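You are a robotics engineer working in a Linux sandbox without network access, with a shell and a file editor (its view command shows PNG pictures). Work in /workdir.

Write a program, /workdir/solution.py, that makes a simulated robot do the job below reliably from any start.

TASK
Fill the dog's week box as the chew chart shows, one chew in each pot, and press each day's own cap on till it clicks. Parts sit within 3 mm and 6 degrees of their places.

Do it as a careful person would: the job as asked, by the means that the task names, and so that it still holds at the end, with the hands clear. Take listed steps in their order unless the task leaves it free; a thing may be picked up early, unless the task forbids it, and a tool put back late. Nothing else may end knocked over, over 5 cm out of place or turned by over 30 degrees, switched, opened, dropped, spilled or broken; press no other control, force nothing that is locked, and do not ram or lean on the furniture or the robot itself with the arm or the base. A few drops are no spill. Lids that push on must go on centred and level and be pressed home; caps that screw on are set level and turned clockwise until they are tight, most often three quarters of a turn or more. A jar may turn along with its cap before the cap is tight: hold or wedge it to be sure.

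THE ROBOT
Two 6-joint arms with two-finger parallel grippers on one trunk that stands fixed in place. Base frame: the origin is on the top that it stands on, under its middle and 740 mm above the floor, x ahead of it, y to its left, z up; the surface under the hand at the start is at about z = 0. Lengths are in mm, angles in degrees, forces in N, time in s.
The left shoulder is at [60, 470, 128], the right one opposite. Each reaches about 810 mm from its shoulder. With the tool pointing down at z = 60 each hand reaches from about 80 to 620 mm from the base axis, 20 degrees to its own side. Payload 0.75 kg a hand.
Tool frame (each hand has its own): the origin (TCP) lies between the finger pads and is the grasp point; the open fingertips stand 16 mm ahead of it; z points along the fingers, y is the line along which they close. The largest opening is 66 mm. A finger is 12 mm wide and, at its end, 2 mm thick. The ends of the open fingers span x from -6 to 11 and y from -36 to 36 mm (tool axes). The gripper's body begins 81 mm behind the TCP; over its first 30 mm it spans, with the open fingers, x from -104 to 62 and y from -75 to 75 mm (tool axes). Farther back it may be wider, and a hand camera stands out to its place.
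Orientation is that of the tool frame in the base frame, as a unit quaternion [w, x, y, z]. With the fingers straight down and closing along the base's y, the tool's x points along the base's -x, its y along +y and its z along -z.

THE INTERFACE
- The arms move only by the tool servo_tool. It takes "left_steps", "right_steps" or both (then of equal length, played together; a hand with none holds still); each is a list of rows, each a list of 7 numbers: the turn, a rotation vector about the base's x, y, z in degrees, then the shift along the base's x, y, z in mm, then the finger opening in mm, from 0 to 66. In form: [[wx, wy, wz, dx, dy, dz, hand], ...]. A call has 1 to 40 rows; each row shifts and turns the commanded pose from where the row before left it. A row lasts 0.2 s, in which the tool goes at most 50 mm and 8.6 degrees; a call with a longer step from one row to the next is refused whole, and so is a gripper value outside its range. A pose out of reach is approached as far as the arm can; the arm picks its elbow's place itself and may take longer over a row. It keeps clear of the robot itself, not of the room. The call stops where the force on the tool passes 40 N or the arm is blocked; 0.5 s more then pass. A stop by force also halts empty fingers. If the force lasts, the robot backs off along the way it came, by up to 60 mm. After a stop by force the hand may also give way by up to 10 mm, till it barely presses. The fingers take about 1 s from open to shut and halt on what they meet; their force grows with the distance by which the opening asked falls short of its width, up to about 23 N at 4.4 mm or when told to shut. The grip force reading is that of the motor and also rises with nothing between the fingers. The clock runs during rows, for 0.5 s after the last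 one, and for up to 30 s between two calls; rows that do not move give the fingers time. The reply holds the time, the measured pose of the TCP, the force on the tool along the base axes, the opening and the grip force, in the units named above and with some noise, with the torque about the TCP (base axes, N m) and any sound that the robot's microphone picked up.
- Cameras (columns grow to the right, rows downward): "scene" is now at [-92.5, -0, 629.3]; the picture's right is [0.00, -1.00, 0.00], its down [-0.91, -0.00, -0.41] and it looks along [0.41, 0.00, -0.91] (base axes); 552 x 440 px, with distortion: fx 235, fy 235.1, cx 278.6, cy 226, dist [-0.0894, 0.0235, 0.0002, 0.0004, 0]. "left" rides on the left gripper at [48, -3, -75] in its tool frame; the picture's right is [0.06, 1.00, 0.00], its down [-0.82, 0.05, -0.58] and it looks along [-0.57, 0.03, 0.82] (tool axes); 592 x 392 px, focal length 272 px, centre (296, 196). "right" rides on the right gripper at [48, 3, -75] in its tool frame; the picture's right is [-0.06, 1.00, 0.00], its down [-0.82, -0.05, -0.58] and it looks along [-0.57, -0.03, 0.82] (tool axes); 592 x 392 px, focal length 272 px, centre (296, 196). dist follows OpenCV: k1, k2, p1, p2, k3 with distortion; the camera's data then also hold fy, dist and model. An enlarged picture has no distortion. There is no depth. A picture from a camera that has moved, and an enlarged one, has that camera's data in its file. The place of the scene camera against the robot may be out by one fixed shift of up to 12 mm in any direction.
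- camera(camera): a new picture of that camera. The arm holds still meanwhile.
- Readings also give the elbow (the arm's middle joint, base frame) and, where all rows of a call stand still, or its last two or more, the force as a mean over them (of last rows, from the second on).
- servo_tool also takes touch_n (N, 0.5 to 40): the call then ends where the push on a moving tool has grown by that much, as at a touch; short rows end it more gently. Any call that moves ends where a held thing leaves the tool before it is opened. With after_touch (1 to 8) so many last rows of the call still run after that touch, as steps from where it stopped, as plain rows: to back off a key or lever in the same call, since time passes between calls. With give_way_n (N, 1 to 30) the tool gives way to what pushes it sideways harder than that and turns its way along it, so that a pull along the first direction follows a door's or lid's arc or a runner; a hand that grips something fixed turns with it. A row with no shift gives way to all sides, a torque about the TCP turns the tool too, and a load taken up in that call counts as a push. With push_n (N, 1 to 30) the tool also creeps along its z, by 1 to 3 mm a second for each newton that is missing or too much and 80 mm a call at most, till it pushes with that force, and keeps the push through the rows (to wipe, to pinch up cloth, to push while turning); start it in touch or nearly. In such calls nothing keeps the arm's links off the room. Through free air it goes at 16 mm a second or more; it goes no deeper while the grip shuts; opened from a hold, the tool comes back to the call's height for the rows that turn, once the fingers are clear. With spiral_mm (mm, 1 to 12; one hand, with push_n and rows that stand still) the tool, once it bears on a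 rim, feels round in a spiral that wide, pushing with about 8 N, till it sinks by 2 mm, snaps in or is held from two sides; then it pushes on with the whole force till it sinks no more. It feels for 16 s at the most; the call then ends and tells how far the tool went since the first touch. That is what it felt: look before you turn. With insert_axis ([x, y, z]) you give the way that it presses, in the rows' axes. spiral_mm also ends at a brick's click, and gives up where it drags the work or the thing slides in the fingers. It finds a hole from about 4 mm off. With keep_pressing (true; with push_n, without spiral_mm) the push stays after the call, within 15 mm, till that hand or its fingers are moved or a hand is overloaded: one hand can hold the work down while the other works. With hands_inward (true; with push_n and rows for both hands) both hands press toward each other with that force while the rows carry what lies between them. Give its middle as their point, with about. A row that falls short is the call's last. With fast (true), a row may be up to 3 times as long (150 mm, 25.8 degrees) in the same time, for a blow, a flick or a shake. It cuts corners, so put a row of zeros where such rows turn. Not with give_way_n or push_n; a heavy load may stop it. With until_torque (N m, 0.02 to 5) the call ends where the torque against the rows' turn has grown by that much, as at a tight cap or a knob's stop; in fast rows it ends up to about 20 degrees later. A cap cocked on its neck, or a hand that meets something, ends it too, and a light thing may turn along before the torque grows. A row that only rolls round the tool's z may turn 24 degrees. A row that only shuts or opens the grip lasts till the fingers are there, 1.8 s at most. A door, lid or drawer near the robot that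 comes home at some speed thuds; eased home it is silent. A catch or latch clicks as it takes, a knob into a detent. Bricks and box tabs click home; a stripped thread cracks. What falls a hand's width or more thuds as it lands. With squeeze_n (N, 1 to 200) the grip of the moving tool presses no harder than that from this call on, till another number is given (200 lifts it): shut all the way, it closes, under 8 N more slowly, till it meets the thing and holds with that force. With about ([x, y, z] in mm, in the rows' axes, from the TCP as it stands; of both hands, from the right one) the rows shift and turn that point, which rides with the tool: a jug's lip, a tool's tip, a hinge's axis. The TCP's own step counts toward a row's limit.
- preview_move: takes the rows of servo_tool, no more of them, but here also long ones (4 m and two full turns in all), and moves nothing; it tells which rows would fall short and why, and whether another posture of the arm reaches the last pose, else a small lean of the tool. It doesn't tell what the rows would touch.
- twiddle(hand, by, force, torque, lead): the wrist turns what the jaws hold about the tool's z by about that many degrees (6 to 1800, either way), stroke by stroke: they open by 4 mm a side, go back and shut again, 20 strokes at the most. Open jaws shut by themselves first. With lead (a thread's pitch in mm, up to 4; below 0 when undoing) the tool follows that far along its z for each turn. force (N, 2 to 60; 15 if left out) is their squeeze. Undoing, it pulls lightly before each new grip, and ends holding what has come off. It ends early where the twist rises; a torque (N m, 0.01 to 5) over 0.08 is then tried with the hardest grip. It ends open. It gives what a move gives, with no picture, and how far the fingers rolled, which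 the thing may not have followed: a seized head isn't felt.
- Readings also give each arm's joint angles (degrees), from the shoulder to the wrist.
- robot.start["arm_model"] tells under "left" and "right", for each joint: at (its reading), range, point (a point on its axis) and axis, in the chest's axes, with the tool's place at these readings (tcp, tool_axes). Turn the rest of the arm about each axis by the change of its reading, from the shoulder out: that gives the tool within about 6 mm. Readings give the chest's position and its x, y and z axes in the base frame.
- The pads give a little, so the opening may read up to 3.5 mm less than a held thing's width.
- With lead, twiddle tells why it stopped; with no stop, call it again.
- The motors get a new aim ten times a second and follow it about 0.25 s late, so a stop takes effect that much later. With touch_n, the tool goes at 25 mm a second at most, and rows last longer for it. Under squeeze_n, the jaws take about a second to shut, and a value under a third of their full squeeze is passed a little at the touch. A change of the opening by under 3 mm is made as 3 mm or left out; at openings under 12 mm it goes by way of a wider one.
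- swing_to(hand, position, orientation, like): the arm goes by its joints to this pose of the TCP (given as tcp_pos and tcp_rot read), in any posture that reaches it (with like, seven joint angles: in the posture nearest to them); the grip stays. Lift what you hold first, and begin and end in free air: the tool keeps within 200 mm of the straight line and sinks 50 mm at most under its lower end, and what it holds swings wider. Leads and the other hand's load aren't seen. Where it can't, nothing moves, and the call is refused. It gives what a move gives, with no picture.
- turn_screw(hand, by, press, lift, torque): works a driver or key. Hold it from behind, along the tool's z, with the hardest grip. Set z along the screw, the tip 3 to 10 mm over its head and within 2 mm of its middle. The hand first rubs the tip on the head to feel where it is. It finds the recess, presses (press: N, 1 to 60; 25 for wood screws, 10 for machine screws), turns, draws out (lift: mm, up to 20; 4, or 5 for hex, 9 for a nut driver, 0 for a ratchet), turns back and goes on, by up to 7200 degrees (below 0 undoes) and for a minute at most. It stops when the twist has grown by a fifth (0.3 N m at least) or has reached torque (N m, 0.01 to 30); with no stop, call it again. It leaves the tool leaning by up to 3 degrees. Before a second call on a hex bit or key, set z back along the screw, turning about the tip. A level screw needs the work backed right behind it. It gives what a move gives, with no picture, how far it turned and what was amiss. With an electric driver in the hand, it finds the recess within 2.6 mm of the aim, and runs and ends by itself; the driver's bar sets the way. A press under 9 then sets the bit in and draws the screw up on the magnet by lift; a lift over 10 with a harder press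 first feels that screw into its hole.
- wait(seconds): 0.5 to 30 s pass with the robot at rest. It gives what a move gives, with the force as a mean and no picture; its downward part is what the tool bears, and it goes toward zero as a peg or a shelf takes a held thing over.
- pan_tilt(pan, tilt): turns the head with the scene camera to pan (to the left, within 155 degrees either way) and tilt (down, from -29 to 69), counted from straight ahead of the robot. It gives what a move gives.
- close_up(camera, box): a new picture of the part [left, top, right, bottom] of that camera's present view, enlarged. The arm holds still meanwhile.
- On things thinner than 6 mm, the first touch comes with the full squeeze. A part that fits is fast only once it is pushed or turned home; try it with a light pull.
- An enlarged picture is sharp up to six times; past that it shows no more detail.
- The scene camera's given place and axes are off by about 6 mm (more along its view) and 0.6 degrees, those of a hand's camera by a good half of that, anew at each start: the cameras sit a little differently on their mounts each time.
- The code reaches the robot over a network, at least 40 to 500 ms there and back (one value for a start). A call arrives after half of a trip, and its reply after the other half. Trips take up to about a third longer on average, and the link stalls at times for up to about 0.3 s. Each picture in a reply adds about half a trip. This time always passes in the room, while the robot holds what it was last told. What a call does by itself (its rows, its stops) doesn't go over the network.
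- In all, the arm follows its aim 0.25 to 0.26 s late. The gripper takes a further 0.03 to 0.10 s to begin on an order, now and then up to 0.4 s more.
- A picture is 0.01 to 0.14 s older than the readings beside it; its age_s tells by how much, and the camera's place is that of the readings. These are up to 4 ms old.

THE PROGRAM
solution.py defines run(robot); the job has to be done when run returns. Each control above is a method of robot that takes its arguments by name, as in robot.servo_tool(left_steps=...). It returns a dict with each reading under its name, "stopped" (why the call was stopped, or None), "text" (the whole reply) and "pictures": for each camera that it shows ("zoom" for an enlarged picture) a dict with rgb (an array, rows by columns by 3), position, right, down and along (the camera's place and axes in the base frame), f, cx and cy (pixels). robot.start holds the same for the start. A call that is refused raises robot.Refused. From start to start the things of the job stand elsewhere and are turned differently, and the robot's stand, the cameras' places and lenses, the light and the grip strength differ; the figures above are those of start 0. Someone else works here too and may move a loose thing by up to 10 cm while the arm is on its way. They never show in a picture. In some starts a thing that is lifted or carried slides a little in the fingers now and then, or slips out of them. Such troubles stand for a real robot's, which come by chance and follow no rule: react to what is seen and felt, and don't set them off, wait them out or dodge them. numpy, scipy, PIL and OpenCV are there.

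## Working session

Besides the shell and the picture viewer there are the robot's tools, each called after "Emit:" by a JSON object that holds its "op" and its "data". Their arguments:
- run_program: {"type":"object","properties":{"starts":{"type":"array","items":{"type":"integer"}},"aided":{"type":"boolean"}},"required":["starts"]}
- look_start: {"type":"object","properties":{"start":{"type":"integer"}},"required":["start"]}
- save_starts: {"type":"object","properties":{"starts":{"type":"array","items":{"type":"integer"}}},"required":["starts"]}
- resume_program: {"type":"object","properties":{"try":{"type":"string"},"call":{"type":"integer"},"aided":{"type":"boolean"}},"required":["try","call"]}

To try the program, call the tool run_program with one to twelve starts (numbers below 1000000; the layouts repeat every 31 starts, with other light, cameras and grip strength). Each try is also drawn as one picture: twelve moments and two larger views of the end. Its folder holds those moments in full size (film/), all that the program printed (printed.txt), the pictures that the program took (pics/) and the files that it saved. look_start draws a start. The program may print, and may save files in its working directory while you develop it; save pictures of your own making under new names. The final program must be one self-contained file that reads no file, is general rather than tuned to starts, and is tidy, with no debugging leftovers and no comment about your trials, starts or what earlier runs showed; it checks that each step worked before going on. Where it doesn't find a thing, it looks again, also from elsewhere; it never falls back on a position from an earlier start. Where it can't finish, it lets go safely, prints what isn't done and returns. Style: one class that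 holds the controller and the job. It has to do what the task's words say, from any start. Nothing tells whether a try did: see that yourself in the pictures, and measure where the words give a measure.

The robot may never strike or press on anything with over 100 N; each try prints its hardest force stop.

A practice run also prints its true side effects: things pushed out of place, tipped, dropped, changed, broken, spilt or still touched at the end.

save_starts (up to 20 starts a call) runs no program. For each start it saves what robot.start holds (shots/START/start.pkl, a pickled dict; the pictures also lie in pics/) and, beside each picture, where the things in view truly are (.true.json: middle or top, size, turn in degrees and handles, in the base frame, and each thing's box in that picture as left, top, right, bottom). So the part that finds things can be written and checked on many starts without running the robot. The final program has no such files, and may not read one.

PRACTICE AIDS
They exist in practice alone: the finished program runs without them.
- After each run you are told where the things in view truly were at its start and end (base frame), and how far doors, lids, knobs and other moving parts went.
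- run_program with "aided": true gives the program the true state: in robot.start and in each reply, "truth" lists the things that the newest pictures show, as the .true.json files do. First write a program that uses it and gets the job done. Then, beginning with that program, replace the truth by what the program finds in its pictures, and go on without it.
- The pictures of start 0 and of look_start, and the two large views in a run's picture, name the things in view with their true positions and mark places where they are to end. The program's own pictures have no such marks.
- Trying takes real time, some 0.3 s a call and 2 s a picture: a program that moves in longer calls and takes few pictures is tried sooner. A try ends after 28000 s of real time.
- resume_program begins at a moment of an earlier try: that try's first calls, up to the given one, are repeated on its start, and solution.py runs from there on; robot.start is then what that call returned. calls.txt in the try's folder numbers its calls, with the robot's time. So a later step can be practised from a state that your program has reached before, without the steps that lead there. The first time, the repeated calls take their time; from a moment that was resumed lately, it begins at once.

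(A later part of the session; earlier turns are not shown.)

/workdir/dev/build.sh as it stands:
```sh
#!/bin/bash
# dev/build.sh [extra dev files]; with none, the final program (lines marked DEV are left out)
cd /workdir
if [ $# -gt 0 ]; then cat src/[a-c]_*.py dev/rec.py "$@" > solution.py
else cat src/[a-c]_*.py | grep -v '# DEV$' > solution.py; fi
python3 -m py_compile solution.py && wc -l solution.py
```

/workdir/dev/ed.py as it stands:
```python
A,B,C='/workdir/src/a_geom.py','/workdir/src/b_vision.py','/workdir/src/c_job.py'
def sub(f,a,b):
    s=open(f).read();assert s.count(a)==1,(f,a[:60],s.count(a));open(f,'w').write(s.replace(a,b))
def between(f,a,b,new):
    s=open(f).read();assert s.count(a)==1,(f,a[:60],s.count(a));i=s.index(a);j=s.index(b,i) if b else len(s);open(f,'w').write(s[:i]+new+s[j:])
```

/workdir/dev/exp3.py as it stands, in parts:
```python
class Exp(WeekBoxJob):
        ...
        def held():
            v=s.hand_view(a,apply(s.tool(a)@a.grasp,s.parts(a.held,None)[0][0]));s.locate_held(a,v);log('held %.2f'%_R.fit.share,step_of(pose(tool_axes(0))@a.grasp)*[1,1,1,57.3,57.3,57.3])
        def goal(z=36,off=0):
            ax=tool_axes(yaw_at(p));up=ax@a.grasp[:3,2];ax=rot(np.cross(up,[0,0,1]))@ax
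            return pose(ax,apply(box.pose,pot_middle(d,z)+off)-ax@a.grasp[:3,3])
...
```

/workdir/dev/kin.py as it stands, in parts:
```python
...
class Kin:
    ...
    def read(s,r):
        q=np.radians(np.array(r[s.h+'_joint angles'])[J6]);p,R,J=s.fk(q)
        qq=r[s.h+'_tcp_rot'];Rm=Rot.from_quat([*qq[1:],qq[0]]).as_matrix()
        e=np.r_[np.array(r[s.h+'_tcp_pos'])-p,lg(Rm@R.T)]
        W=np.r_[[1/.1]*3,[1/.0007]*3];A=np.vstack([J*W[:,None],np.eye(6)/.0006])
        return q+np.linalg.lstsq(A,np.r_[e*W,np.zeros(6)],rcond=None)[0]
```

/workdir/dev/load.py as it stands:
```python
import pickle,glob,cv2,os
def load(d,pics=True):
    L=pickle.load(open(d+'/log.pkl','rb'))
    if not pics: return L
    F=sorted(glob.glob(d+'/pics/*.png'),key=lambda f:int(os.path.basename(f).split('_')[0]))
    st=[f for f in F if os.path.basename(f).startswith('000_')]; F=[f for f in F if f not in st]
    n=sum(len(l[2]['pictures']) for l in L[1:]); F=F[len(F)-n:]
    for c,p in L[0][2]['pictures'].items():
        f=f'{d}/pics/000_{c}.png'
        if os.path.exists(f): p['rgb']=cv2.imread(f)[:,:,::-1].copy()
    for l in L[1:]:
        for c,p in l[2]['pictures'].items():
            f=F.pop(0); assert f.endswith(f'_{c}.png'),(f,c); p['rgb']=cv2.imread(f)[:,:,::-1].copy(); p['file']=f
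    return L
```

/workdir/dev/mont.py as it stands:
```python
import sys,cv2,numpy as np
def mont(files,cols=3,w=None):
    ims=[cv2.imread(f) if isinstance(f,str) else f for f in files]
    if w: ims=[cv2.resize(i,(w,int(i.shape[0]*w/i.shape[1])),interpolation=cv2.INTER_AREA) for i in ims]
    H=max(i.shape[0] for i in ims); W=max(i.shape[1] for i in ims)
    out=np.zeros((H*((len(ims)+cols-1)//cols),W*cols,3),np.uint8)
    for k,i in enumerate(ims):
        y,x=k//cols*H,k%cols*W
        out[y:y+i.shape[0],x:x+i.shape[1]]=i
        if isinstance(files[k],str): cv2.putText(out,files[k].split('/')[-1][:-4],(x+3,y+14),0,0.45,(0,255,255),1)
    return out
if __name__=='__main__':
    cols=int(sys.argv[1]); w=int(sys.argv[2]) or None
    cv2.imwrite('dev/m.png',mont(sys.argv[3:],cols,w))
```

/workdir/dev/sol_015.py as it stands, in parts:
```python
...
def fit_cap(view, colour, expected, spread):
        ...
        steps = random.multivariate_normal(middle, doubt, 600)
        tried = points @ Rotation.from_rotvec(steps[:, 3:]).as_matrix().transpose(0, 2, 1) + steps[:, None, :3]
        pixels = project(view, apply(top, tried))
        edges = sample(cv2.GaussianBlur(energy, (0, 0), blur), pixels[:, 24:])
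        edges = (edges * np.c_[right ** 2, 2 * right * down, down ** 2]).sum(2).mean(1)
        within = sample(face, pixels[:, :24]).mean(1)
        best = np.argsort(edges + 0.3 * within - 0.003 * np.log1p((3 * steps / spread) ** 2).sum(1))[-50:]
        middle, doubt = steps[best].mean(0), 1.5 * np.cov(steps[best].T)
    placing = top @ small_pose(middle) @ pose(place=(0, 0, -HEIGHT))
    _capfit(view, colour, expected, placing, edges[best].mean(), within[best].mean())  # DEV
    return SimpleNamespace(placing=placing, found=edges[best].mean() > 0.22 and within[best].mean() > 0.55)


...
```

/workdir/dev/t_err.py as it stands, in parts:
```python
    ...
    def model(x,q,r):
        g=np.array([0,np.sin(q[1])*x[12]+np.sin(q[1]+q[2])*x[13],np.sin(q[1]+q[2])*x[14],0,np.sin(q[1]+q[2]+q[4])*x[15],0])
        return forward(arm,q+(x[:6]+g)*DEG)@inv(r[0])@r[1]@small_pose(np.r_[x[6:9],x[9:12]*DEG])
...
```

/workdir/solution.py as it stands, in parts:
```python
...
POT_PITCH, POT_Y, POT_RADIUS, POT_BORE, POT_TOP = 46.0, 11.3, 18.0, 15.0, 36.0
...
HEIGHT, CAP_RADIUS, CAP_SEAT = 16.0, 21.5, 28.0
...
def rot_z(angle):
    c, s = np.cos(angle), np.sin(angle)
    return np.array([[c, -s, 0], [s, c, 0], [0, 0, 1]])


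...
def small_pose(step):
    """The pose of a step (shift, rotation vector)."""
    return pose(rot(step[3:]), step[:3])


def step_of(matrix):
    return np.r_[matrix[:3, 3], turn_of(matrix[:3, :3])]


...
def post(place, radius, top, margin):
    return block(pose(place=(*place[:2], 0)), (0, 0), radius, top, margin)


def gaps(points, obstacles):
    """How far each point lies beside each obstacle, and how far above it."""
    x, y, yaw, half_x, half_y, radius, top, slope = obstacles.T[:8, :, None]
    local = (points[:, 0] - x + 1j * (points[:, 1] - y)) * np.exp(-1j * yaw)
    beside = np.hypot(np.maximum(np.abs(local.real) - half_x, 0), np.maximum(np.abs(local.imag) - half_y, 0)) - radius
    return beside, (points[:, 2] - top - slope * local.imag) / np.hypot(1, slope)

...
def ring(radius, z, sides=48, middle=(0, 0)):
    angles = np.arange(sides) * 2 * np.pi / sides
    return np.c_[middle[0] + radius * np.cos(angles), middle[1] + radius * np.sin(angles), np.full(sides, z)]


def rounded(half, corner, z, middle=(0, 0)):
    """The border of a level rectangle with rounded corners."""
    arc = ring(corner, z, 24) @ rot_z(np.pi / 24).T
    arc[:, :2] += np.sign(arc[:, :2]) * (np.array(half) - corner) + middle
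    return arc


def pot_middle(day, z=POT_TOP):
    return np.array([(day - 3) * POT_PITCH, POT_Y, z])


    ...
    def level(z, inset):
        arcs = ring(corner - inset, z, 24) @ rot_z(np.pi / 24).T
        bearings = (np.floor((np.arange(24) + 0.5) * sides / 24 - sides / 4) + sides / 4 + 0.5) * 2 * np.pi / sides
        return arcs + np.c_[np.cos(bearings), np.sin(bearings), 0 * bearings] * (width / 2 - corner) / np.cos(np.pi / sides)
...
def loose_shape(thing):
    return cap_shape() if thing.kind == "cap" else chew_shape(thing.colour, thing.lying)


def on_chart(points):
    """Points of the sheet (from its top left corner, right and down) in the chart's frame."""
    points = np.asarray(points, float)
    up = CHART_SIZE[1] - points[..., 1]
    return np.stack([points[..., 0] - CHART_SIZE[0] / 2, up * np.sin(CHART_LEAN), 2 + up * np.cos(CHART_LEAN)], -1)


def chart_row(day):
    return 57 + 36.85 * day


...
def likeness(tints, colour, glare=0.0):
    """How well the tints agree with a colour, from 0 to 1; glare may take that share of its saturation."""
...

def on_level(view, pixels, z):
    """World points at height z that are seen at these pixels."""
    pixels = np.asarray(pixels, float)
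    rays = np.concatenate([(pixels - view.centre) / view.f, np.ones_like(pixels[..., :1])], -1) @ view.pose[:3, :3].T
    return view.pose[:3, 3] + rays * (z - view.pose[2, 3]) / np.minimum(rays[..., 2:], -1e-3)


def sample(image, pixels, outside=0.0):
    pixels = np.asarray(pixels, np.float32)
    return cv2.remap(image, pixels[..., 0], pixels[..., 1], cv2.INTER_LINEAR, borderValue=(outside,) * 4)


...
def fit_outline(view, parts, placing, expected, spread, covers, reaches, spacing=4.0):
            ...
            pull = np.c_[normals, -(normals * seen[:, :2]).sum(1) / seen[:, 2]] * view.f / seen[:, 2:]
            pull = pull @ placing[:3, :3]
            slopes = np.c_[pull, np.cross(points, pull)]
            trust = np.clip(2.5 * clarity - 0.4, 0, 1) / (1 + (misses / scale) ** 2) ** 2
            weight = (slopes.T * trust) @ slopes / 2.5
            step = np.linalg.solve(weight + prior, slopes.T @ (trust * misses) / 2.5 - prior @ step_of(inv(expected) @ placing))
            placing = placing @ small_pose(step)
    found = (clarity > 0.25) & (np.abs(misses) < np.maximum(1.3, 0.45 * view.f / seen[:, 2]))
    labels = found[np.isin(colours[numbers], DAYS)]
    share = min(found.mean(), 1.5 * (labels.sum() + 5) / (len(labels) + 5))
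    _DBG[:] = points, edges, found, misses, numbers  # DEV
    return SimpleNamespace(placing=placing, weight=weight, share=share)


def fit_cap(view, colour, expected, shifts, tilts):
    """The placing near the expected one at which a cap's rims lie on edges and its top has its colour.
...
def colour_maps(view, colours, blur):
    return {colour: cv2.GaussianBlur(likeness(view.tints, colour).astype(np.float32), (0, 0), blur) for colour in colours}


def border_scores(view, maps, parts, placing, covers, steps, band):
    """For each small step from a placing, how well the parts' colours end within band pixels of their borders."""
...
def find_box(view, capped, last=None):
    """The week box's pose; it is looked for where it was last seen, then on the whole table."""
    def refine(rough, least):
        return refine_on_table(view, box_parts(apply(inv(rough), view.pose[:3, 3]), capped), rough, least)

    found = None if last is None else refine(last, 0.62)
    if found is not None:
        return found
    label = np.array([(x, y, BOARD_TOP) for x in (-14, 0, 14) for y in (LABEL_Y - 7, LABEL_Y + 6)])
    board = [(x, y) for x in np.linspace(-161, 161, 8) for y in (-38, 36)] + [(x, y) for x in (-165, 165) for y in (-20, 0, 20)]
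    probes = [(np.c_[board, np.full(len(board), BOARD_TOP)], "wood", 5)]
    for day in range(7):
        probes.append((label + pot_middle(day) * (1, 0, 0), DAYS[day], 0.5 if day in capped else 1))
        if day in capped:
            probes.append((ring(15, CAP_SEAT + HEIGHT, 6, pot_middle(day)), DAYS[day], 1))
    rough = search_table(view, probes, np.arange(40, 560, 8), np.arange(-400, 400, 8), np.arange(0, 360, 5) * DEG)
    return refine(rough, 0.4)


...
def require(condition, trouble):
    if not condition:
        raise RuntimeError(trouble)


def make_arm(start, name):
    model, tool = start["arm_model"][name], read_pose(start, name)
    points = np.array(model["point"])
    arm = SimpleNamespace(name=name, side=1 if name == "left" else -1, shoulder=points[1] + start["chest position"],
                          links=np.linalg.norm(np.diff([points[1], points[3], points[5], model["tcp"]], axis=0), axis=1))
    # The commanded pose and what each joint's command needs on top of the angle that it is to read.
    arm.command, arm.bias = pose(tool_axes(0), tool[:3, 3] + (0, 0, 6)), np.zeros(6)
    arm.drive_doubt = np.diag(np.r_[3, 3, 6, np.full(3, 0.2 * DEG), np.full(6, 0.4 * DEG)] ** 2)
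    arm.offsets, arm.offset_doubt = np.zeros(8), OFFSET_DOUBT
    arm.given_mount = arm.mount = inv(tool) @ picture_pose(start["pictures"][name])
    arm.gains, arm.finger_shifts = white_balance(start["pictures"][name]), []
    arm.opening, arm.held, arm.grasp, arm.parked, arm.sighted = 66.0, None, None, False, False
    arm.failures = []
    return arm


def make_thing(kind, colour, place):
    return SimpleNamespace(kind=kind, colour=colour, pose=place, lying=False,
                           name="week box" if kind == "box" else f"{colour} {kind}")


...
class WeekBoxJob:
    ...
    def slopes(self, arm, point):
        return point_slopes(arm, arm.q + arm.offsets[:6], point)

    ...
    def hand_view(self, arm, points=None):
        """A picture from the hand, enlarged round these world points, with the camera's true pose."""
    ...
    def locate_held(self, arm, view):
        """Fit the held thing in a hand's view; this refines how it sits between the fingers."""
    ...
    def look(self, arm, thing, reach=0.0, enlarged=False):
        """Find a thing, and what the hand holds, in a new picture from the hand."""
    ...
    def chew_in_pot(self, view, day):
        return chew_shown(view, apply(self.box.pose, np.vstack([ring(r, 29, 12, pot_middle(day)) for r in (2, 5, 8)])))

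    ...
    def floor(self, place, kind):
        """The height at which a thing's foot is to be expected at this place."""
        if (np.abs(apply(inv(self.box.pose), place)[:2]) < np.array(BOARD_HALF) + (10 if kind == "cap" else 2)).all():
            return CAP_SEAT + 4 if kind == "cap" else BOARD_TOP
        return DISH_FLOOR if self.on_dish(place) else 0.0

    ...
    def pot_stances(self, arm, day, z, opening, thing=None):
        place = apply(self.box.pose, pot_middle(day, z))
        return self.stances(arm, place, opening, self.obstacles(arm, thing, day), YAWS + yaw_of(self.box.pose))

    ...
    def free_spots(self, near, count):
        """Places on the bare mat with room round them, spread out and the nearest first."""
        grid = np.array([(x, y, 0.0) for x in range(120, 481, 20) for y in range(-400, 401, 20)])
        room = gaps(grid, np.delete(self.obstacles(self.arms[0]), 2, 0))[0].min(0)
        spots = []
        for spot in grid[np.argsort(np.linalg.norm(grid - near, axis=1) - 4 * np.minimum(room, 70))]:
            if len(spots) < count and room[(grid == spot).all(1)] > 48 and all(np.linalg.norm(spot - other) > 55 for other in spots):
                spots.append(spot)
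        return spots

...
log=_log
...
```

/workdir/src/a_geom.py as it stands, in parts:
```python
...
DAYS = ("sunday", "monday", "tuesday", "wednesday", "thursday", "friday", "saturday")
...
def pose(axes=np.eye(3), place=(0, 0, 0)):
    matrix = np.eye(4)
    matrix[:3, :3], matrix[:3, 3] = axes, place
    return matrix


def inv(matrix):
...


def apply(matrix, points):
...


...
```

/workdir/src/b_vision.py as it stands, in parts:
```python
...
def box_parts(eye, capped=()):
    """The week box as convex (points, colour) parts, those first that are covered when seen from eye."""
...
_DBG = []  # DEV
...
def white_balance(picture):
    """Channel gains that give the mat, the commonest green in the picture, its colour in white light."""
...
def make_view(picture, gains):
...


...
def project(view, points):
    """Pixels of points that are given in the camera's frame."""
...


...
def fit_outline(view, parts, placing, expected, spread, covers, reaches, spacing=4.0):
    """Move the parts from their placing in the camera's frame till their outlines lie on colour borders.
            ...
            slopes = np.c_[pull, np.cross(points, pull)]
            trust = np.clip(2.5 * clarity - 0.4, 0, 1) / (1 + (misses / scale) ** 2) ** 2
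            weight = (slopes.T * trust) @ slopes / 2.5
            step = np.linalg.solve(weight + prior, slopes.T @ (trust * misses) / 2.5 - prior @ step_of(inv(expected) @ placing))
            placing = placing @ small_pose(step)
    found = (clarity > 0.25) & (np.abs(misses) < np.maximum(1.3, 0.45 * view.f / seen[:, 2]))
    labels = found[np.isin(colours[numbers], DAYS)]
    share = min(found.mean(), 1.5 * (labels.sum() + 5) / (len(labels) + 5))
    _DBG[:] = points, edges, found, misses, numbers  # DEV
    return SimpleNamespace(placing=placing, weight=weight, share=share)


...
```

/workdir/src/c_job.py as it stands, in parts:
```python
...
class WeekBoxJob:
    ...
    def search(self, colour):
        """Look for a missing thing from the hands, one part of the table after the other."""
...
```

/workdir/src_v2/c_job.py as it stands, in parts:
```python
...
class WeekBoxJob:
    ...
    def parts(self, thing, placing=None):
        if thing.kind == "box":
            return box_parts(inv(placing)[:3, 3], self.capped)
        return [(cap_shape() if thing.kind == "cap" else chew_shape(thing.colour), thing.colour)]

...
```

```bash
cd /workdir && cat dev/rec.py dev/lib.py; nproc; ls runs | tail -15
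```

```text
import pickle as _pk, os as _os, time as _time, traceback as _tb
_OUT=open('dev.txt','w')
np.set_printoptions(linewidth=220,suppress=True,precision=2)
def _log(*a): print(f'[{len(_R.log)-1}]',*[round(float(x),2) if isinstance(x,(float,np.floating)) else x for x in a],file=_OUT,flush=True)
log=_log
class _Rec:
    def __init__(s,robot):
        global _R; _R=s
        s._r=robot; s.start=robot.start; s.Refused=robot.Refused; s.log=[('start',{},s._strip(robot.start),'')]; s.tag=''; s.truth={}; s.now=[]; s._t(robot.start)
    def _t(s,r):
        if r.get('truth'): s.now=r['truth']; s.truth.update({t['name']:t for t in r['truth']})
    def _strip(s,r):
        r=dict(r); r['pictures']={c:{k:v for k,v in p.items() if k!='rgb'} for c,p in r.get('pictures',{}).items()}; return r
    def __getattr__(s,n):
        f=getattr(s._r,n)
        def g(**k):
            r=f(**k); s.log.append((n,k,s._strip(r),s.tag)); s._t(r)
            if r.get('stopped'): log('STOPPED',r['stopped'])
            if r.get('heard'): log('SOUND',r['heard'])
            if n=='servo_tool':
                for l in r.get('text','').split('\n'):
                    if ':' not in l[:28] and l.strip() and 'joints allow' not in l: log('TEXT',l[:200])
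            return r
        return g
    def save(s): _pk.dump(s.log,open('log.pkl','wb'))
_fit=fit_outline;_N=[0];_FITS=[]
def fit_outline(view,parts,*a,**k):
    _DBG[:]=[];f=_fit(view,parts,*a,**k);n=len(_R.log)-1;_N[0]+=1;_R.fit=f
    if view.size[0]>1000: return f
    _FITS.append((n,view.pose,parts[0][1],a,f))
    im=(255*np.clip(view.rgb[:,:,::-1]/230,0,1)**.7).astype(np.uint8).copy()
    if _DBG:
        for u,ok in zip(project(view,apply(f.placing,_DBG[0])),_DBG[2]): cv2.circle(im,tuple(np.round(u*16).astype(int)),16,(0,255,0) if ok else (255,0,255),-1,cv2.LINE_AA,4)
    cv2.putText(im,f'{n} {parts[0][1]} {f.share:.2f}',(4,18),0,.6,(0,255,255),2)
    cv2.imwrite(f'fit_{n:04d}_{_N[0]:04d}.jpg',im,[1,80]);log('fit',parts[0][1],f.share)
    return f
def _surveyed(s,view):
    n=len(_R.log)-1;im=np.clip(view.rgb[:,:,::-1],0,255).astype(np.uint8).copy()
    for t in s.loose:
        u=project(view,apply(inv(view.pose),t.pose[:3,3]+(0,0,10))).astype(int);cv2.putText(im,t.colour[:3],tuple(u+(12,-12)),0,.5,(0,255,255),1)
    cv2.imwrite(f'sv_{n:04d}.jpg',im,[1,85])
    log('SURVEY box',s.box.pose[:2,3],yaw_of(s.box.pose)/DEG,'pots',''.join((s.chew_in_pot(view,d) or '-')[0] for d in range(7)),'filled',sorted(s.filled),'capped',sorted(s.capped),'loose',' '.join('%s(%d,%d)'%(t.colour[:3],*t.pose[:2,3]) for t in s.loose))

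def _capfit(view,colour,expected,placing,edges,within):
    n=len(_R.log)-1;_N[0]+=1;d=inv(expected)@placing
    im=(255*np.clip(view.rgb[:,:,::-1]/230,0,1)**.7).astype(np.uint8).copy()
    for u in project(view,apply(placing,np.vstack([ring(20,16,32),ring(21.5,0,32)]))): cv2.circle(im,tuple(np.round(u*16).astype(int)),14,(0,255,255),-1,cv2.LINE_AA,4)
    cv2.putText(im,f'{n} {colour} {edges:.2f} {within:.2f}',(4,18),0,.6,(0,255,255),2)
    cv2.imwrite(f'fit_{n:04d}_{_N[0]:04d}.jpg',im,[1,80]);log('capfit',colour,edges,within,'moved',d[:3,3],tilt_of(d)/DEG)
import glob
exec(''.join(open(f).read() for f in sorted(glob.glob('/workdir/src/[ab]_*.py'))))
from load import load
from mont import mont
np.set_printoptions(linewidth=200,suppress=True,precision=2)
def read_pose(r,name): return pose(Rotation.from_quat(np.roll(r[name+'_tcp_rot'],-1)).as_matrix(),r[name+'_tcp_pos'])
def draw(view,fit,k=1):
    im=np.clip(view.rgb[:,:,::-1]*1.3,0,255).astype(np.uint8).copy()
    if k!=1: im=cv2.resize(im,None,fx=k,fy=k)
    if hasattr(fit,'dbg'):
        for u,ok in zip(project(view,apply(fit.placing,fit.dbg[0])),fit.dbg[2]): cv2.circle(im,tuple(np.round(((u+.5)*k-.5)*16).astype(int)),18,(0,255,0) if ok else (255,0,255),-1,cv2.LINE_AA,4)
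    return im

_log=_capfit=lambda *a:None
2
020_start61
020_start68
021_start69
022_start100
022_start115
022_start48
022_start51
022_start52
022_start54
022_start58
022_start62
022_start63
022_start64
022_start65
022_start66
```

```bash
cd /workdir && cat > dev/t_lab.py <<'E'
# true box fits against fits begun one pot off: what separates them
import sys,pickle
from lib import *
from multiprocessing import Pool
import lib
def one(d):
    L=load(d);F=pickle.load(open(d+'/fits.pkl','rb'));out=[]
    gains={n:white_balance(L[0][2]['pictures'][n]) for n in('left','right')}
    for n,vp,colour,args,fit in F:
        if colour!='wood' or L[n][0]!='camera': continue
        name=L[n][1]['camera'];v=make_view(L[n][2]['pictures'][name],gains[name]);v.pose=vp
        capped=[];
        st=[l for l in open(d+'/dev.txt') if 'SURVEY' in l and int(l[1:].split(']')[0])<n][-1]
        import re;capped=eval(re.search(r'capped (\[.*?\])',st)[1])
        for sh in ((0,46,-46) if n%3==0 or fit.share<.7 else (0,)):
            if sh==0 and fit.share>.75 and n%3: continue
            P=fit.placing@pose(place=(sh,0,0));parts=box_parts(inv(P)[:3,3],capped)
            f=fit_outline(v,parts,P,P,args[2],args[3],(6,4,3))
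            if f.share==0: continue
            points,edges,found,misses,numbers=lib._DBG
            col=np.array([c for _,c in parts])[numbers];lab=np.isin(col,DAYS)
            px=project(v,apply(f.placing,points));
            out.append((d[9:],n,sh,found.mean(),found[lab].sum(),lab.sum(),len(found)))
    return out
if __name__=='__main__':
    with Pool(2) as P: O=sum(P.map(one,sys.argv[1:],1),[])
    pickle.dump(O,open('dev/lab.pkl','wb'));print(len(O))
E
time python3 dev/t_lab.py runs/022_start* runs/018_start*
```

```text
2858
real	1m24.407s
user	2m35.926s
sys	0m3.157s
```

```bash
cd /workdir && cat > dev/t_lab2.py <<'E'
import pickle,numpy as np
O=pickle.load(open('dev/lab.pkl','rb'))
A=np.array([o[2:] for o in O],float);T=A[:,0]==0
for c in (5,10,15,20,30):
    s=np.minimum(A[:,1],1.5*(A[:,2]+c)/(A[:,3]+c))
    print(c,'true<.5',(s[T]<.5).sum(),'true<.6',(s[T]<.6).sum(),'of',T.sum(),'false>.5',(s[~T]>.5).sum(),'of',(~T).sum())
print('true lowest');
for o in sorted([o for o in O if o[2]==0],key=lambda o:min(o[3],1.5*(o[4]+5)/(o[5]+5)))[:14]: print(o[0],o[1],'%.2f'%o[3],o[4:])
print('false highest')
for o in sorted([o for o in O if o[2]],key=lambda o:-min(o[3],1.5*(o[4]+15)/(o[5]+15)))[:14]: print(o[0],o[1],o[2],'%.2f'%o[3],o[4:])
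E
python3 dev/t_lab2.py
```

```text
5 true<.5 3 true<.6 6 of 980 false>.5 11 of 1878
10 true<.5 1 true<.6 6 of 980 false>.5 28 of 1878
15 true<.5 1 true<.6 4 of 980 false>.5 70 of 1878
20 true<.5 1 true<.6 4 of 980 false>.5 78 of 1878
30 true<.5 1 true<.6 4 of 980 false>.5 101 of 1878
true lowest
start64 53 0.07 (np.int64(0), np.int64(143), 321)
start51 158 0.89 (np.int64(4), np.int64(26), 449)
start51 158 0.89 (np.int64(4), np.int64(26), 449)
start51 556 0.57 (np.int64(184), np.int64(223), 614)
start63 533 0.58 (np.int64(128), np.int64(156), 324)
start51 501 0.60 (np.int64(188), np.int64(212), 557)
start51 558 0.60 (np.int64(193), np.int64(232), 669)
start51 553 0.60 (np.int64(194), np.int64(245), 660)
start63 650 0.60 (np.int64(104), np.int64(130), 303)
start58 708 0.62 (np.int64(100), np.int64(114), 234)
start31 611 0.62 (np.int64(81), np.int64(101), 235)
start58 711 0.62 (np.int64(91), np.int64(101), 226)
start62 645 0.62 (np.int64(81), np.int64(96), 232)
start51 652 0.63 (np.int64(133), np.int64(180), 433)
false highest
start56 267 -46 0.77 (np.int64(0), np.int64(3), 171)
start52 438 46 0.73 (np.int64(0), np.int64(4), 132)
start40 312 -46 0.71 (np.int64(0), np.int64(13), 139)
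start40 321 -46 0.70 (np.int64(0), np.int64(10), 148)
start56 264 -46 0.67 (np.int64(0), np.int64(12), 158)
start63 303 46 0.66 (np.int64(0), np.int64(10), 121)
start64 384 -46 0.64 (np.int64(0), np.int64(15), 144)
start61 309 -46 0.64 (np.int64(0), np.int64(17), 144)
start40 306 -46 0.63 (np.int64(0), np.int64(19), 126)
start58 360 46 0.63 (np.int64(0), np.int64(18), 144)
start58 366 46 0.63 (np.int64(0), np.int64(14), 146)
start62 312 46 0.63 (np.int64(0), np.int64(9), 134)
start40 318 -46 0.63 (np.int64(0), np.int64(16), 142)
start48 60 46 0.65 (np.int64(0), np.int64(21), 108)
```

```bash
cd /workdir && cp src/b_vision.py /tmp/b_old.py && python3 - <<'E'
import sys;sys.path.insert(0,'dev')
from ed import *
sub(B,"    _DBG[:] = points, edges, found, misses, numbers  # DEV","    _DBG[:] = points, edges, found, misses, numbers, clarity  # DEV")
s=open('dev/t_lab.py').read()
s=s.replace("points,edges,found,misses,numbers=lib._DBG","points,edges,found,misses,numbers,clarity=lib._DBG")
s=s.replace("found[lab].sum(),lab.sum()","(clarity>.25)[lab].sum(),lab.sum()")
open('dev/t_lab.py','w').write(s)
E
python3 dev/t_lab.py runs/022_start* runs/018_start* && python3 dev/t_lab2.py; ls runs/022_start51/fit_0158*
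```

```text
2858
5 true<.5 1 true<.6 4 of 980 false>.5 14 of 1878
10 true<.5 1 true<.6 4 of 980 false>.5 31 of 1878
15 true<.5 1 true<.6 4 of 980 false>.5 71 of 1878
20 true<.5 1 true<.6 4 of 980 false>.5 78 of 1878
30 true<.5 1 true<.6 4 of 980 false>.5 102 of 1878
true lowest
start64 53 0.07 (np.int64(0), np.int64(143), 321)
start51 556 0.57 (np.int64(193), np.int64(223), 614)
start63 533 0.58 (np.int64(136), np.int64(156), 324)
start51 501 0.60 (np.int64(199), np.int64(212), 557)
start51 558 0.60 (np.int64(204), np.int64(232), 669)
start51 553 0.60 (np.int64(205), np.int64(245), 660)
start63 650 0.60 (np.int64(113), np.int64(130), 303)
start58 708 0.62 (np.int64(104), np.int64(114), 234)
start31 611 0.62 (np.int64(85), np.int64(101), 235)
start58 711 0.62 (np.int64(93), np.int64(101), 226)
start62 645 0.62 (np.int64(86), np.int64(96), 232)
start51 652 0.63 (np.int64(147), np.int64(180), 433)
start51 496 0.64 (np.int64(213), np.int64(238), 605)
start51 499 0.64 (np.int64(187), np.int64(206), 527)
false highest
start51 158 46 0.80 (np.int64(7), np.int64(26), 396)
start51 158 46 0.80 (np.int64(7), np.int64(26), 396)
start51 156 46 0.78 (np.int64(9), np.int64(26), 388)
start56 267 -46 0.77 (np.int64(0), np.int64(3), 171)
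start52 438 46 0.73 (np.int64(0), np.int64(4), 132)
start40 312 -46 0.71 (np.int64(0), np.int64(13), 139)
start40 321 -46 0.70 (np.int64(0), np.int64(10), 148)
start56 264 -46 0.67 (np.int64(0), np.int64(12), 158)
start63 303 46 0.66 (np.int64(0), np.int64(10), 121)
start64 384 -46 0.64 (np.int64(0), np.int64(15), 144)
start61 309 -46 0.64 (np.int64(0), np.int64(17), 144)
start40 306 -46 0.63 (np.int64(0), np.int64(19), 126)
start58 360 46 0.63 (np.int64(0), np.int64(18), 144)
start58 366 46 0.63 (np.int64(0), np.int64(14), 146)
runs/022_start51/fit_0158_0080.jpg
runs/022_start51/fit_0158_0081.jpg
runs/022_start51/fit_0158_0082.jpg
```

```bash
cd /workdir && python3 - <<'E'
import sys;sys.path.insert(0,'dev')
from ed import *
sub(B,"    labels = found[np.isin(colours[numbers], DAYS)]\n","    labels = clarity[np.isin(colours[numbers], DAYS)] > 0.25\n")
E
dev/build.sh; awk 'length>120' solution.py | wc -l; awk 'length>130 {print FILENAME":"NR": "length}' solution.py; python3 -m pyflakes solution.py 2>&1 | head; python3 - <<'E'
import ast,re
s=open('/workdir/solution.py').read();t=ast.parse(s)
names=[n.name for n in ast.walk(t) if isinstance(n,ast.FunctionDef)]
for n in t.body:
    if isinstance(n,ast.Assign):
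        names+=[x.id for tg in n.targets for x in ast.walk(tg) if isinstance(x,ast.Name)]
print([n for n in names if len(re.findall(r'\b'+n+r'\b',s))<2])
E
grep -n "^$" solution.py | wc -l; sed -n 205,212p solution.py; grep -n "pictures$" -B4 solution.py | head -20
```

```text
1559 solution.py
32
solution.py:542: 135
solution.py:552: 137
solution.py:1168: 138
solution.py:1220: 133
solution.py:1260: 132
solution.py:1554: 132
python3.13: No module named pyflakes
['on_level', 'run', '__init__']
262
    beside = np.hypot(np.maximum(np.abs(local.real) - half_x, 0), np.maximum(np.abs(local.imag) - half_y, 0)) - radius
    return beside, (points[:, 2] - top - slope * local.imag) / np.hypot(1, slope)

# ---------------------------------------------------------------- shapes

def ring(radius, z, sides=48, middle=(0, 0)):
    angles = np.arange(sides) * 2 * np.pi / sides
    return np.c_[middle[0] + radius * np.cos(angles), middle[1] + radius * np.sin(angles), np.full(sides, z)]
287-            parts.append((cap_shape() + pot_middle(day, CAP_SEAT), DAYS[day]))
288-    return parts
289-
290-
291:# ---------------------------------------------------------------- pictures
```

```bash
cd /workdir && for f in src/*.py; do awk -v f=$f 'length>120 && !/# DEV$/ {print f":"NR":"$0}' $f; done
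```

```text
src/b_vision.py:31:        return arcs + np.c_[np.cos(bearings), np.sin(bearings), 0 * bearings] * (width / 2 - corner) / np.cos(np.pi / sides)
src/b_vision.py:32:    points = np.vstack([level(z, inset) for edge, inset in ((0, 1.9), (0.55, 0.55), (1.9, 0)) for z in (edge, HEIGHT - edge)])
src/b_vision.py:53:    return [(sheet, "grey")] + [(on_chart(rounded((41.5, 15.2), 7, 0, (58.2, chart_row(day)))), DAYS[day]) for day in range(7)]
src/b_vision.py:254:            step = np.linalg.solve(weight + prior, slopes.T @ (trust * misses) / 2.5 - prior @ step_of(inv(expected) @ placing))
src/b_vision.py:294:    placing, edges, within = top @ small_pose(middle) @ pose(place=(0, 0, -HEIGHT)), edges[best].mean(), within[best].mean()
src/b_vision.py:304:    fits = [fit_cap(view, colour, fit.placing, (2, 2, 4), (5, 5)) for fit in sorted(fits, key=lambda fit: -fit.score)[:3]]
src/b_vision.py:309:    return {colour: cv2.GaussianBlur(likeness(view.tints, colour).astype(np.float32), (0, 0), blur) for colour in colours}
src/b_vision.py:327:    maps, placings = colour_maps(view, {colour for _, colour in parts}, 1.2), [placing @ pose(rot_z(turn)) for turn in turns]
src/b_vision.py:338:        scores = border_scores(view, colour_maps(view, {colour for _, colour in parts}, band / 2), parts, placing, covers, steps, band)
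src/b_vision.py:348:        scores = sum(weight * sample(maps[colour], project(view, apply(inv(view.pose), points @ rot_z(yaw).T + places[:, None]))).mean(1)
src/b_vision.py:377:    board = [(x, y) for x in np.linspace(-161, 161, 8) for y in (-38, 36)] + [(x, y) for x in (-165, 165) for y in (-20, 0, 20)]
src/b_vision.py:388:    probes = [(on_chart([(x, chart_row(day) + y) for x in (24, 92) for y in (-8, 8)]), DAYS[day], 1) for day in range(7)]
src/b_vision.py:428:    mat = cv2.morphologyEx((likeness(above.tints, "mat") > 0.5).astype(np.uint8), cv2.MORPH_OPEN, np.ones((15, 15), np.uint8))
src/b_vision.py:452:            quality = like[inside].mean() * np.exp(-np.log(4 * len(part) / area) ** 2) * min(1, 1.5 * sides.min() / sides.max())
src/b_vision.py:461:    for outline in sorted(cv2.findContours(mask, cv2.RETR_EXTERNAL, cv2.CHAIN_APPROX_SIMPLE)[0], key=cv2.contourArea)[::-1]:
src/c_job.py:12:                          links=np.linalg.norm(np.diff([points[1], points[3], points[5], model["tcp"]], axis=0), axis=1))
src/c_job.py:241:        return box_parts(inv(placing)[:3, 3], self.capped) if thing.kind == "box" else [(loose_shape(thing), thing.colour)]
src/c_job.py:279:        return SimpleNamespace(**vars(fit), step=step_of(inv(expected) @ fit.placing), slopes=slopes, spread=spread, thing=thing)
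src/c_job.py:291:        arm.offset_doubt = arm.offset_doubt - gain @ (fit.spread - np.linalg.inv(np.linalg.inv(fit.spread) + fit.weight)) @ gain.T
src/c_job.py:329:        view = self.hand_view(arm, ring(32 if thing.kind == "cap" else 21, 8, 12) + thing.pose[:3, 3] if enlarged else None)
src/c_job.py:332:            require(self.locate_held(arm, view) or arm.held.kind == "chew", f"the {arm.held.name} sits askew in the fingers")
src/c_job.py:416:            self.loose += [make_thing(kind, colour, pose(place=(*spot[:2], self.floor(spot, kind)))) for spot in spots[:count]]
src/c_job.py:472:            found += [post(apply(self.box.pose, pot_middle(day)), *((CAP_RADIUS, 45) if day in self.capped else (POT_RADIUS, POT_TOP)), 2)
src/c_job.py:524:            if len(spots) < count and room[(grid == spot).all(1)] > 48 and all(np.linalg.norm(spot - other) > 55 for other in spots):
src/c_job.py:531:        puts = [self.pot_stances(arm, day, CAP_SEAT + 1 + hold.height, hold.opening - 8, things[0]) for arm in self.arms]
src/c_job.py:560:        ends = [[goal]] + [[goal + np.r_[side * self.box.pose[:3, 1], 0, 0], goal] for side in (-65, 55) if day is not None]
src/c_job.py:565:                stops += [[np.r_[place, (start[2] + goal[2]) / 2, yaw, 0]] for yaw in (start[3], (start[3] + goal[3]) / 2, goal[3])]
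src/c_job.py:568:        costs = [0.1 * len(path) + (0.4 * (gaps(path, below)[0].min(0) < 15).sum() if arm.held else 0) for path in paths]
src/c_job.py:711:        require(self.chew_in_pot(self.look(arm, self.box), day) == self.menu[day], f"no chew shows in {DAYS[day]}'s pot")
src/c_job.py:829:                self.loose.append(make_thing("cap", DAYS[day], self.box.pose @ pose(place=pot_middle(day, CAP_SEAT + 4))))
src/c_job.py:834:        days = sorted(range(7), key=lambda day: np.linalg.norm(apply(self.box.pose, pot_middle(day)) - self.arms[1].shoulder))
src/c_job.py:865:        undone = [f"{DAYS[day]}'s {'cap' if day in self.filled else 'chew and cap'}" for day in range(7) if day not in self.clicked]
```

```bash
cd /workdir && rm -rf src_v3 && cp -r src src_v3 && python3 - <<'E'
import sys;sys.path.insert(0,'dev')
from ed import *
def rep(f,start,new):
    L=open(f).read().split('\n');i=[k for k,l in enumerate(L) if l.startswith(start)];assert len(i)==1,(start,len(i));L[i[0]]=new;open(f,'w').write('\n'.join(L))
between(B,"def on_level(","def sample(","")
rep(B,"        return arcs + np.c_[np.cos(bearings)","""        reach = (width / 2 - corner) / np.cos(np.pi / sides)
        return arcs + reach * np.c_[np.cos(bearings), np.sin(bearings), 0 * bearings]""")
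rep(B,"    points = np.vstack([level(z, inset)","""    fillet = ((0, 1.9), (0.55, 0.55), (1.9, 0))
    points = np.vstack([level(z, inset) for edge, inset in fillet for z in (edge, HEIGHT - edge)])""")
rep(B,'    return [(sheet, "grey")]',"""    labels = [(on_chart(rounded((41.5, 15.2), 7, 0, (58.2, chart_row(day)))), DAYS[day]) for day in range(7)]
    return [(sheet, "grey")] + labels""")
rep(B,"            step = np.linalg.solve(weight + prior","""            strayed = step_of(inv(expected) @ placing)
            step = np.linalg.solve(weight + prior, slopes.T @ (trust * misses) / 2.5 - prior @ strayed)""")
rep(B,"    placing, edges, within = top @","""    placing = top @ small_pose(middle) @ pose(place=(0, 0, -HEIGHT))
    edges, within = edges[best].mean(), within[best].mean()""")
rep(B,"    fits = [fit_cap(view, colour, fit.placing, (2, 2, 4)","""    fits.sort(key=lambda fit: -fit.score)
    fits = [fit_cap(view, colour, fit.placing, (2, 2, 4), (5, 5)) for fit in fits[:3]]""")
rep(B,"    return {colour: cv2.GaussianBlur(","""    return {colour: cv2.GaussianBlur(likeness(view.tints, colour).astype(np.float32), (0, 0), blur)
            for colour in colours}""")
rep(B,"    maps, placings = colour_maps(","""    maps = colour_maps(view, {colour for _, colour in parts}, 1.2)
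    placings = [placing @ pose(rot_z(turn)) for turn in turns]""")
rep(B,"        scores = border_scores(view, colour_maps(","""        maps = colour_maps(view, {colour for _, colour in parts}, band / 2)
        scores = border_scores(view, maps, parts, placing, covers, steps, band)""")
sub(B,"""        scores = sum(weight * sample(maps[colour], project(view, apply(inv(view.pose), points @ rot_z(yaw).T + places[:, None]))).mean(1)
                     for points, colour, weight in probes)
""","""        scores = 0
        for points, colour, weight in probes:
            pixels = project(view, apply(inv(view.pose), points @ rot_z(yaw).T + places[:, None]))
            scores += weight * sample(maps[colour], pixels).mean(1)
""")
rep(B,"    board = [(x, y) for x in np.linspace(-161","""    board = [(x, y) for x in np.linspace(-161, 161, 8) for y in (-38, 36)]
    board += [(x, y) for x in (-165, 165) for y in (-20, 0, 20)]""")
rep(B,"    probes = [(on_chart([(x, chart_row(day)","""    probes = [(on_chart([(x, chart_row(day) + y) for x in (24, 92) for y in (-8, 8)]), DAYS[day], 1)
              for day in range(7)]""")
rep(B,'    mat = cv2.morphologyEx((likeness(above.tints, "mat")',"""    mat = (likeness(above.tints, "mat") > 0.5).astype(np.uint8)
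    mat = cv2.morphologyEx(mat, cv2.MORPH_OPEN, np.ones((15, 15), np.uint8))""")
rep(B,"            quality = like[inside].mean()","""            roundness = min(1, 1.5 * sides.min() / sides.max())
            quality = like[inside].mean() * np.exp(-np.log(4 * len(part) / area) ** 2) * roundness""")
rep(B,"    for outline in sorted(cv2.findContours(","""    outlines = cv2.findContours(mask, cv2.RETR_EXTERNAL, cv2.CHAIN_APPROX_SIMPLE)[0]
    for outline in sorted(outlines, key=cv2.contourArea)[::-1]:""")
sub(C,"""    points = np.array(model["point"])
    arm = SimpleNamespace(name=name, side=1 if name == "left" else -1, shoulder=points[1] + start["chest position"],
                          links=np.linalg.norm(np.diff([points[1], points[3], points[5], model["tcp"]], axis=0), axis=1))
""","""    bends = np.array([*np.array(model["point"])[[1, 3, 5]], model["tcp"]])
    arm = SimpleNamespace(name=name, side=1 if name == "left" else -1, shoulder=bends[0] + start["chest position"],
                          links=np.linalg.norm(np.diff(bends, axis=0), axis=1))
""")
rep(C,"        return box_parts(inv(placing)[:3, 3]","""        if thing.kind == "box":
            return box_parts(inv(placing)[:3, 3], self.capped)
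        return [(loose_shape(thing), thing.colour)]""")
rep(C,"        return SimpleNamespace(**vars(fit), step=","""        step = step_of(inv(expected) @ fit.placing)
        return SimpleNamespace(**vars(fit), step=step, slopes=slopes, spread=spread, thing=thing)""")
rep(C,"        arm.offset_doubt = arm.offset_doubt - gain @ (fit.spread","""        spread_left = np.linalg.inv(np.linalg.inv(fit.spread) + fit.weight)
        arm.offset_doubt = arm.offset_doubt - gain @ (fit.spread - spread_left) @ gain.T""")
rep(C,"        view = self.hand_view(arm, ring(32","""        around = ring(32 if thing.kind == "cap" else 21, 8, 12) + thing.pose[:3, 3]
        view = self.hand_view(arm, around if enlarged else None)""")
rep(C,"            require(self.locate_held(arm, view) or","""            require(self.locate_held(arm, view) or arm.held.kind == "chew",
                    f"the {arm.held.name} sits askew in the fingers")""")
rep(C,"            self.loose += [make_thing(kind, colour","""            for spot in spots[:count]:
                self.loose.append(make_thing(kind, colour, pose(place=(*spot[:2], self.floor(spot, kind)))))""")
sub(C,"""            found += [post(apply(self.box.pose, pot_middle(day)), *((CAP_RADIUS, 45) if day in self.capped else (POT_RADIUS, POT_TOP)), 2)
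                      for day in range(7) if day != pot]
""","""            for day in range(7):
                radius, top = (CAP_RADIUS, CAP_SEAT + HEIGHT + 1) if day in self.capped else (POT_RADIUS, POT_TOP)
                found += [] if day == pot else [post(apply(self.box.pose, pot_middle(day)), radius, top, 2)]
""")
sub(C,"""        for spot in grid[np.argsort(np.linalg.norm(grid - near, axis=1) - 4 * np.minimum(room, 70))]:
            if len(spots) < count and room[(grid == spot).all(1)] > 48 and all(np.linalg.norm(spot - other) > 55 for other in spots):
                spots.append(spot)
""","""        order = np.argsort(np.linalg.norm(grid - near, axis=1) - 4 * np.minimum(room, 70))
        for spot in grid[order[room[order] > 48]]:
            if len(spots) < count and all(np.linalg.norm(spot - other) > 55 for other in spots):
                spots.append(spot)
""")
rep(C,"        puts = [self.pot_stances(arm, day, CAP_SEAT + 1","""        puts = [self.pot_stances(arm, day, CAP_SEAT + 1 + hold.height, hold.opening - 8, things[0])
                for arm in self.arms]""")
rep(C,"        ends = [[goal]] + [[goal","""        ends = [[goal]]
        if day is not None:
            ends += [[goal + np.r_[side * self.box.pose[:3, 1], 0, 0], goal] for side in (-65, 55)]""")
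rep(C,"                stops += [[np.r_[place, (start[2]","""                stops += [[np.r_[place, (start[2] + goal[2]) / 2, yaw, 0]] for yaw in np.linspace(start[3], goal[3], 3)]""")
rep(C,"        costs = [0.1 * len(path)","""        costs = [0.1 * len(path) + (0.4 * (gaps(path, below)[0].min(0) < 15).sum() if arm.held else 0)
                 for path in paths]""")
rep(C,"        require(self.chew_in_pot(self.look(arm, self.box), day)","""        view = self.look(arm, self.box)
        require(self.chew_in_pot(view, day) == self.menu[day], f"no chew shows in {DAYS[day]}'s pot")""")
rep(C,'                self.loose.append(make_thing("cap", DAYS[day]',"""                place = self.box.pose @ pose(place=pot_middle(day, CAP_SEAT + 4))
                self.loose.append(make_thing("cap", DAYS[day], place))""")
rep(C,"        days = sorted(range(7), key=","""        pots = apply(self.box.pose, [pot_middle(day) for day in range(7)])
        days = sorted(range(7), key=lambda day: np.linalg.norm(pots[day] - self.arms[1].shoulder))""")
rep(C,"        undone = [f\"{DAYS[day]}'s","""        undone = [f"{DAYS[day]}'s {'cap' if day in self.filled else 'chew and cap'}"
                  for day in range(7) if day not in self.clicked]""")
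s=open(A).read().rstrip('\n')+'\n\n\n';open(A,'w').write(s)
s=open(B).read().rstrip('\n')+'\n\n\n';open(B,'w').write(s)
E
dev/build.sh; awk 'length>120 {print NR": "$0}' solution.py; grep -n "# ----" -B2 solution.py | head -60; grep -n "DEV\|_log\|_DBG\|_capfit\|_surveyed" solution.py
```

```text
1586 solution.py
59-
60-
61:# ---------------------------------------------------------------- poses and the arm's geometry
--
207-
208-
209:# ---------------------------------------------------------------- shapes
--
293-
294-
295:# ---------------------------------------------------------------- pictures
--
710-
711-
712:# ---------------------------------------------------------------- the controller and the job
--
779-        self.note(robot.start)
780-
781:    # ------------------------------------------------------------ moving the soft joints
--
918-        self.send(arm, [inverse(arm, arm.command)] * 2, **options)
919-
920:    # ------------------------------------------------------------ seeing with the hand's camera
--
1063-        return np.hypot(*off[:2, 3]) < 2.2 and off[2, 3] < 4 and tilt_of(off) < 5 * DEG
1064-
1065:    # ------------------------------------------------------------ seeing with the scene camera
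--
1159-        return DISH_FLOOR if self.on_dish(place) else 0.0
1160-
1161:    # ------------------------------------------------------------ planning
--
1328-        return self.look(arm, thing, 20)
1329-
1330:    # ------------------------------------------------------------ handling things
--
1504-        self.park(arm)
1505-
1506:    # ------------------------------------------------------------ the job
```

```bash
cd /workdir; cp solution.py final_a.py
```

```text
(no output)
```

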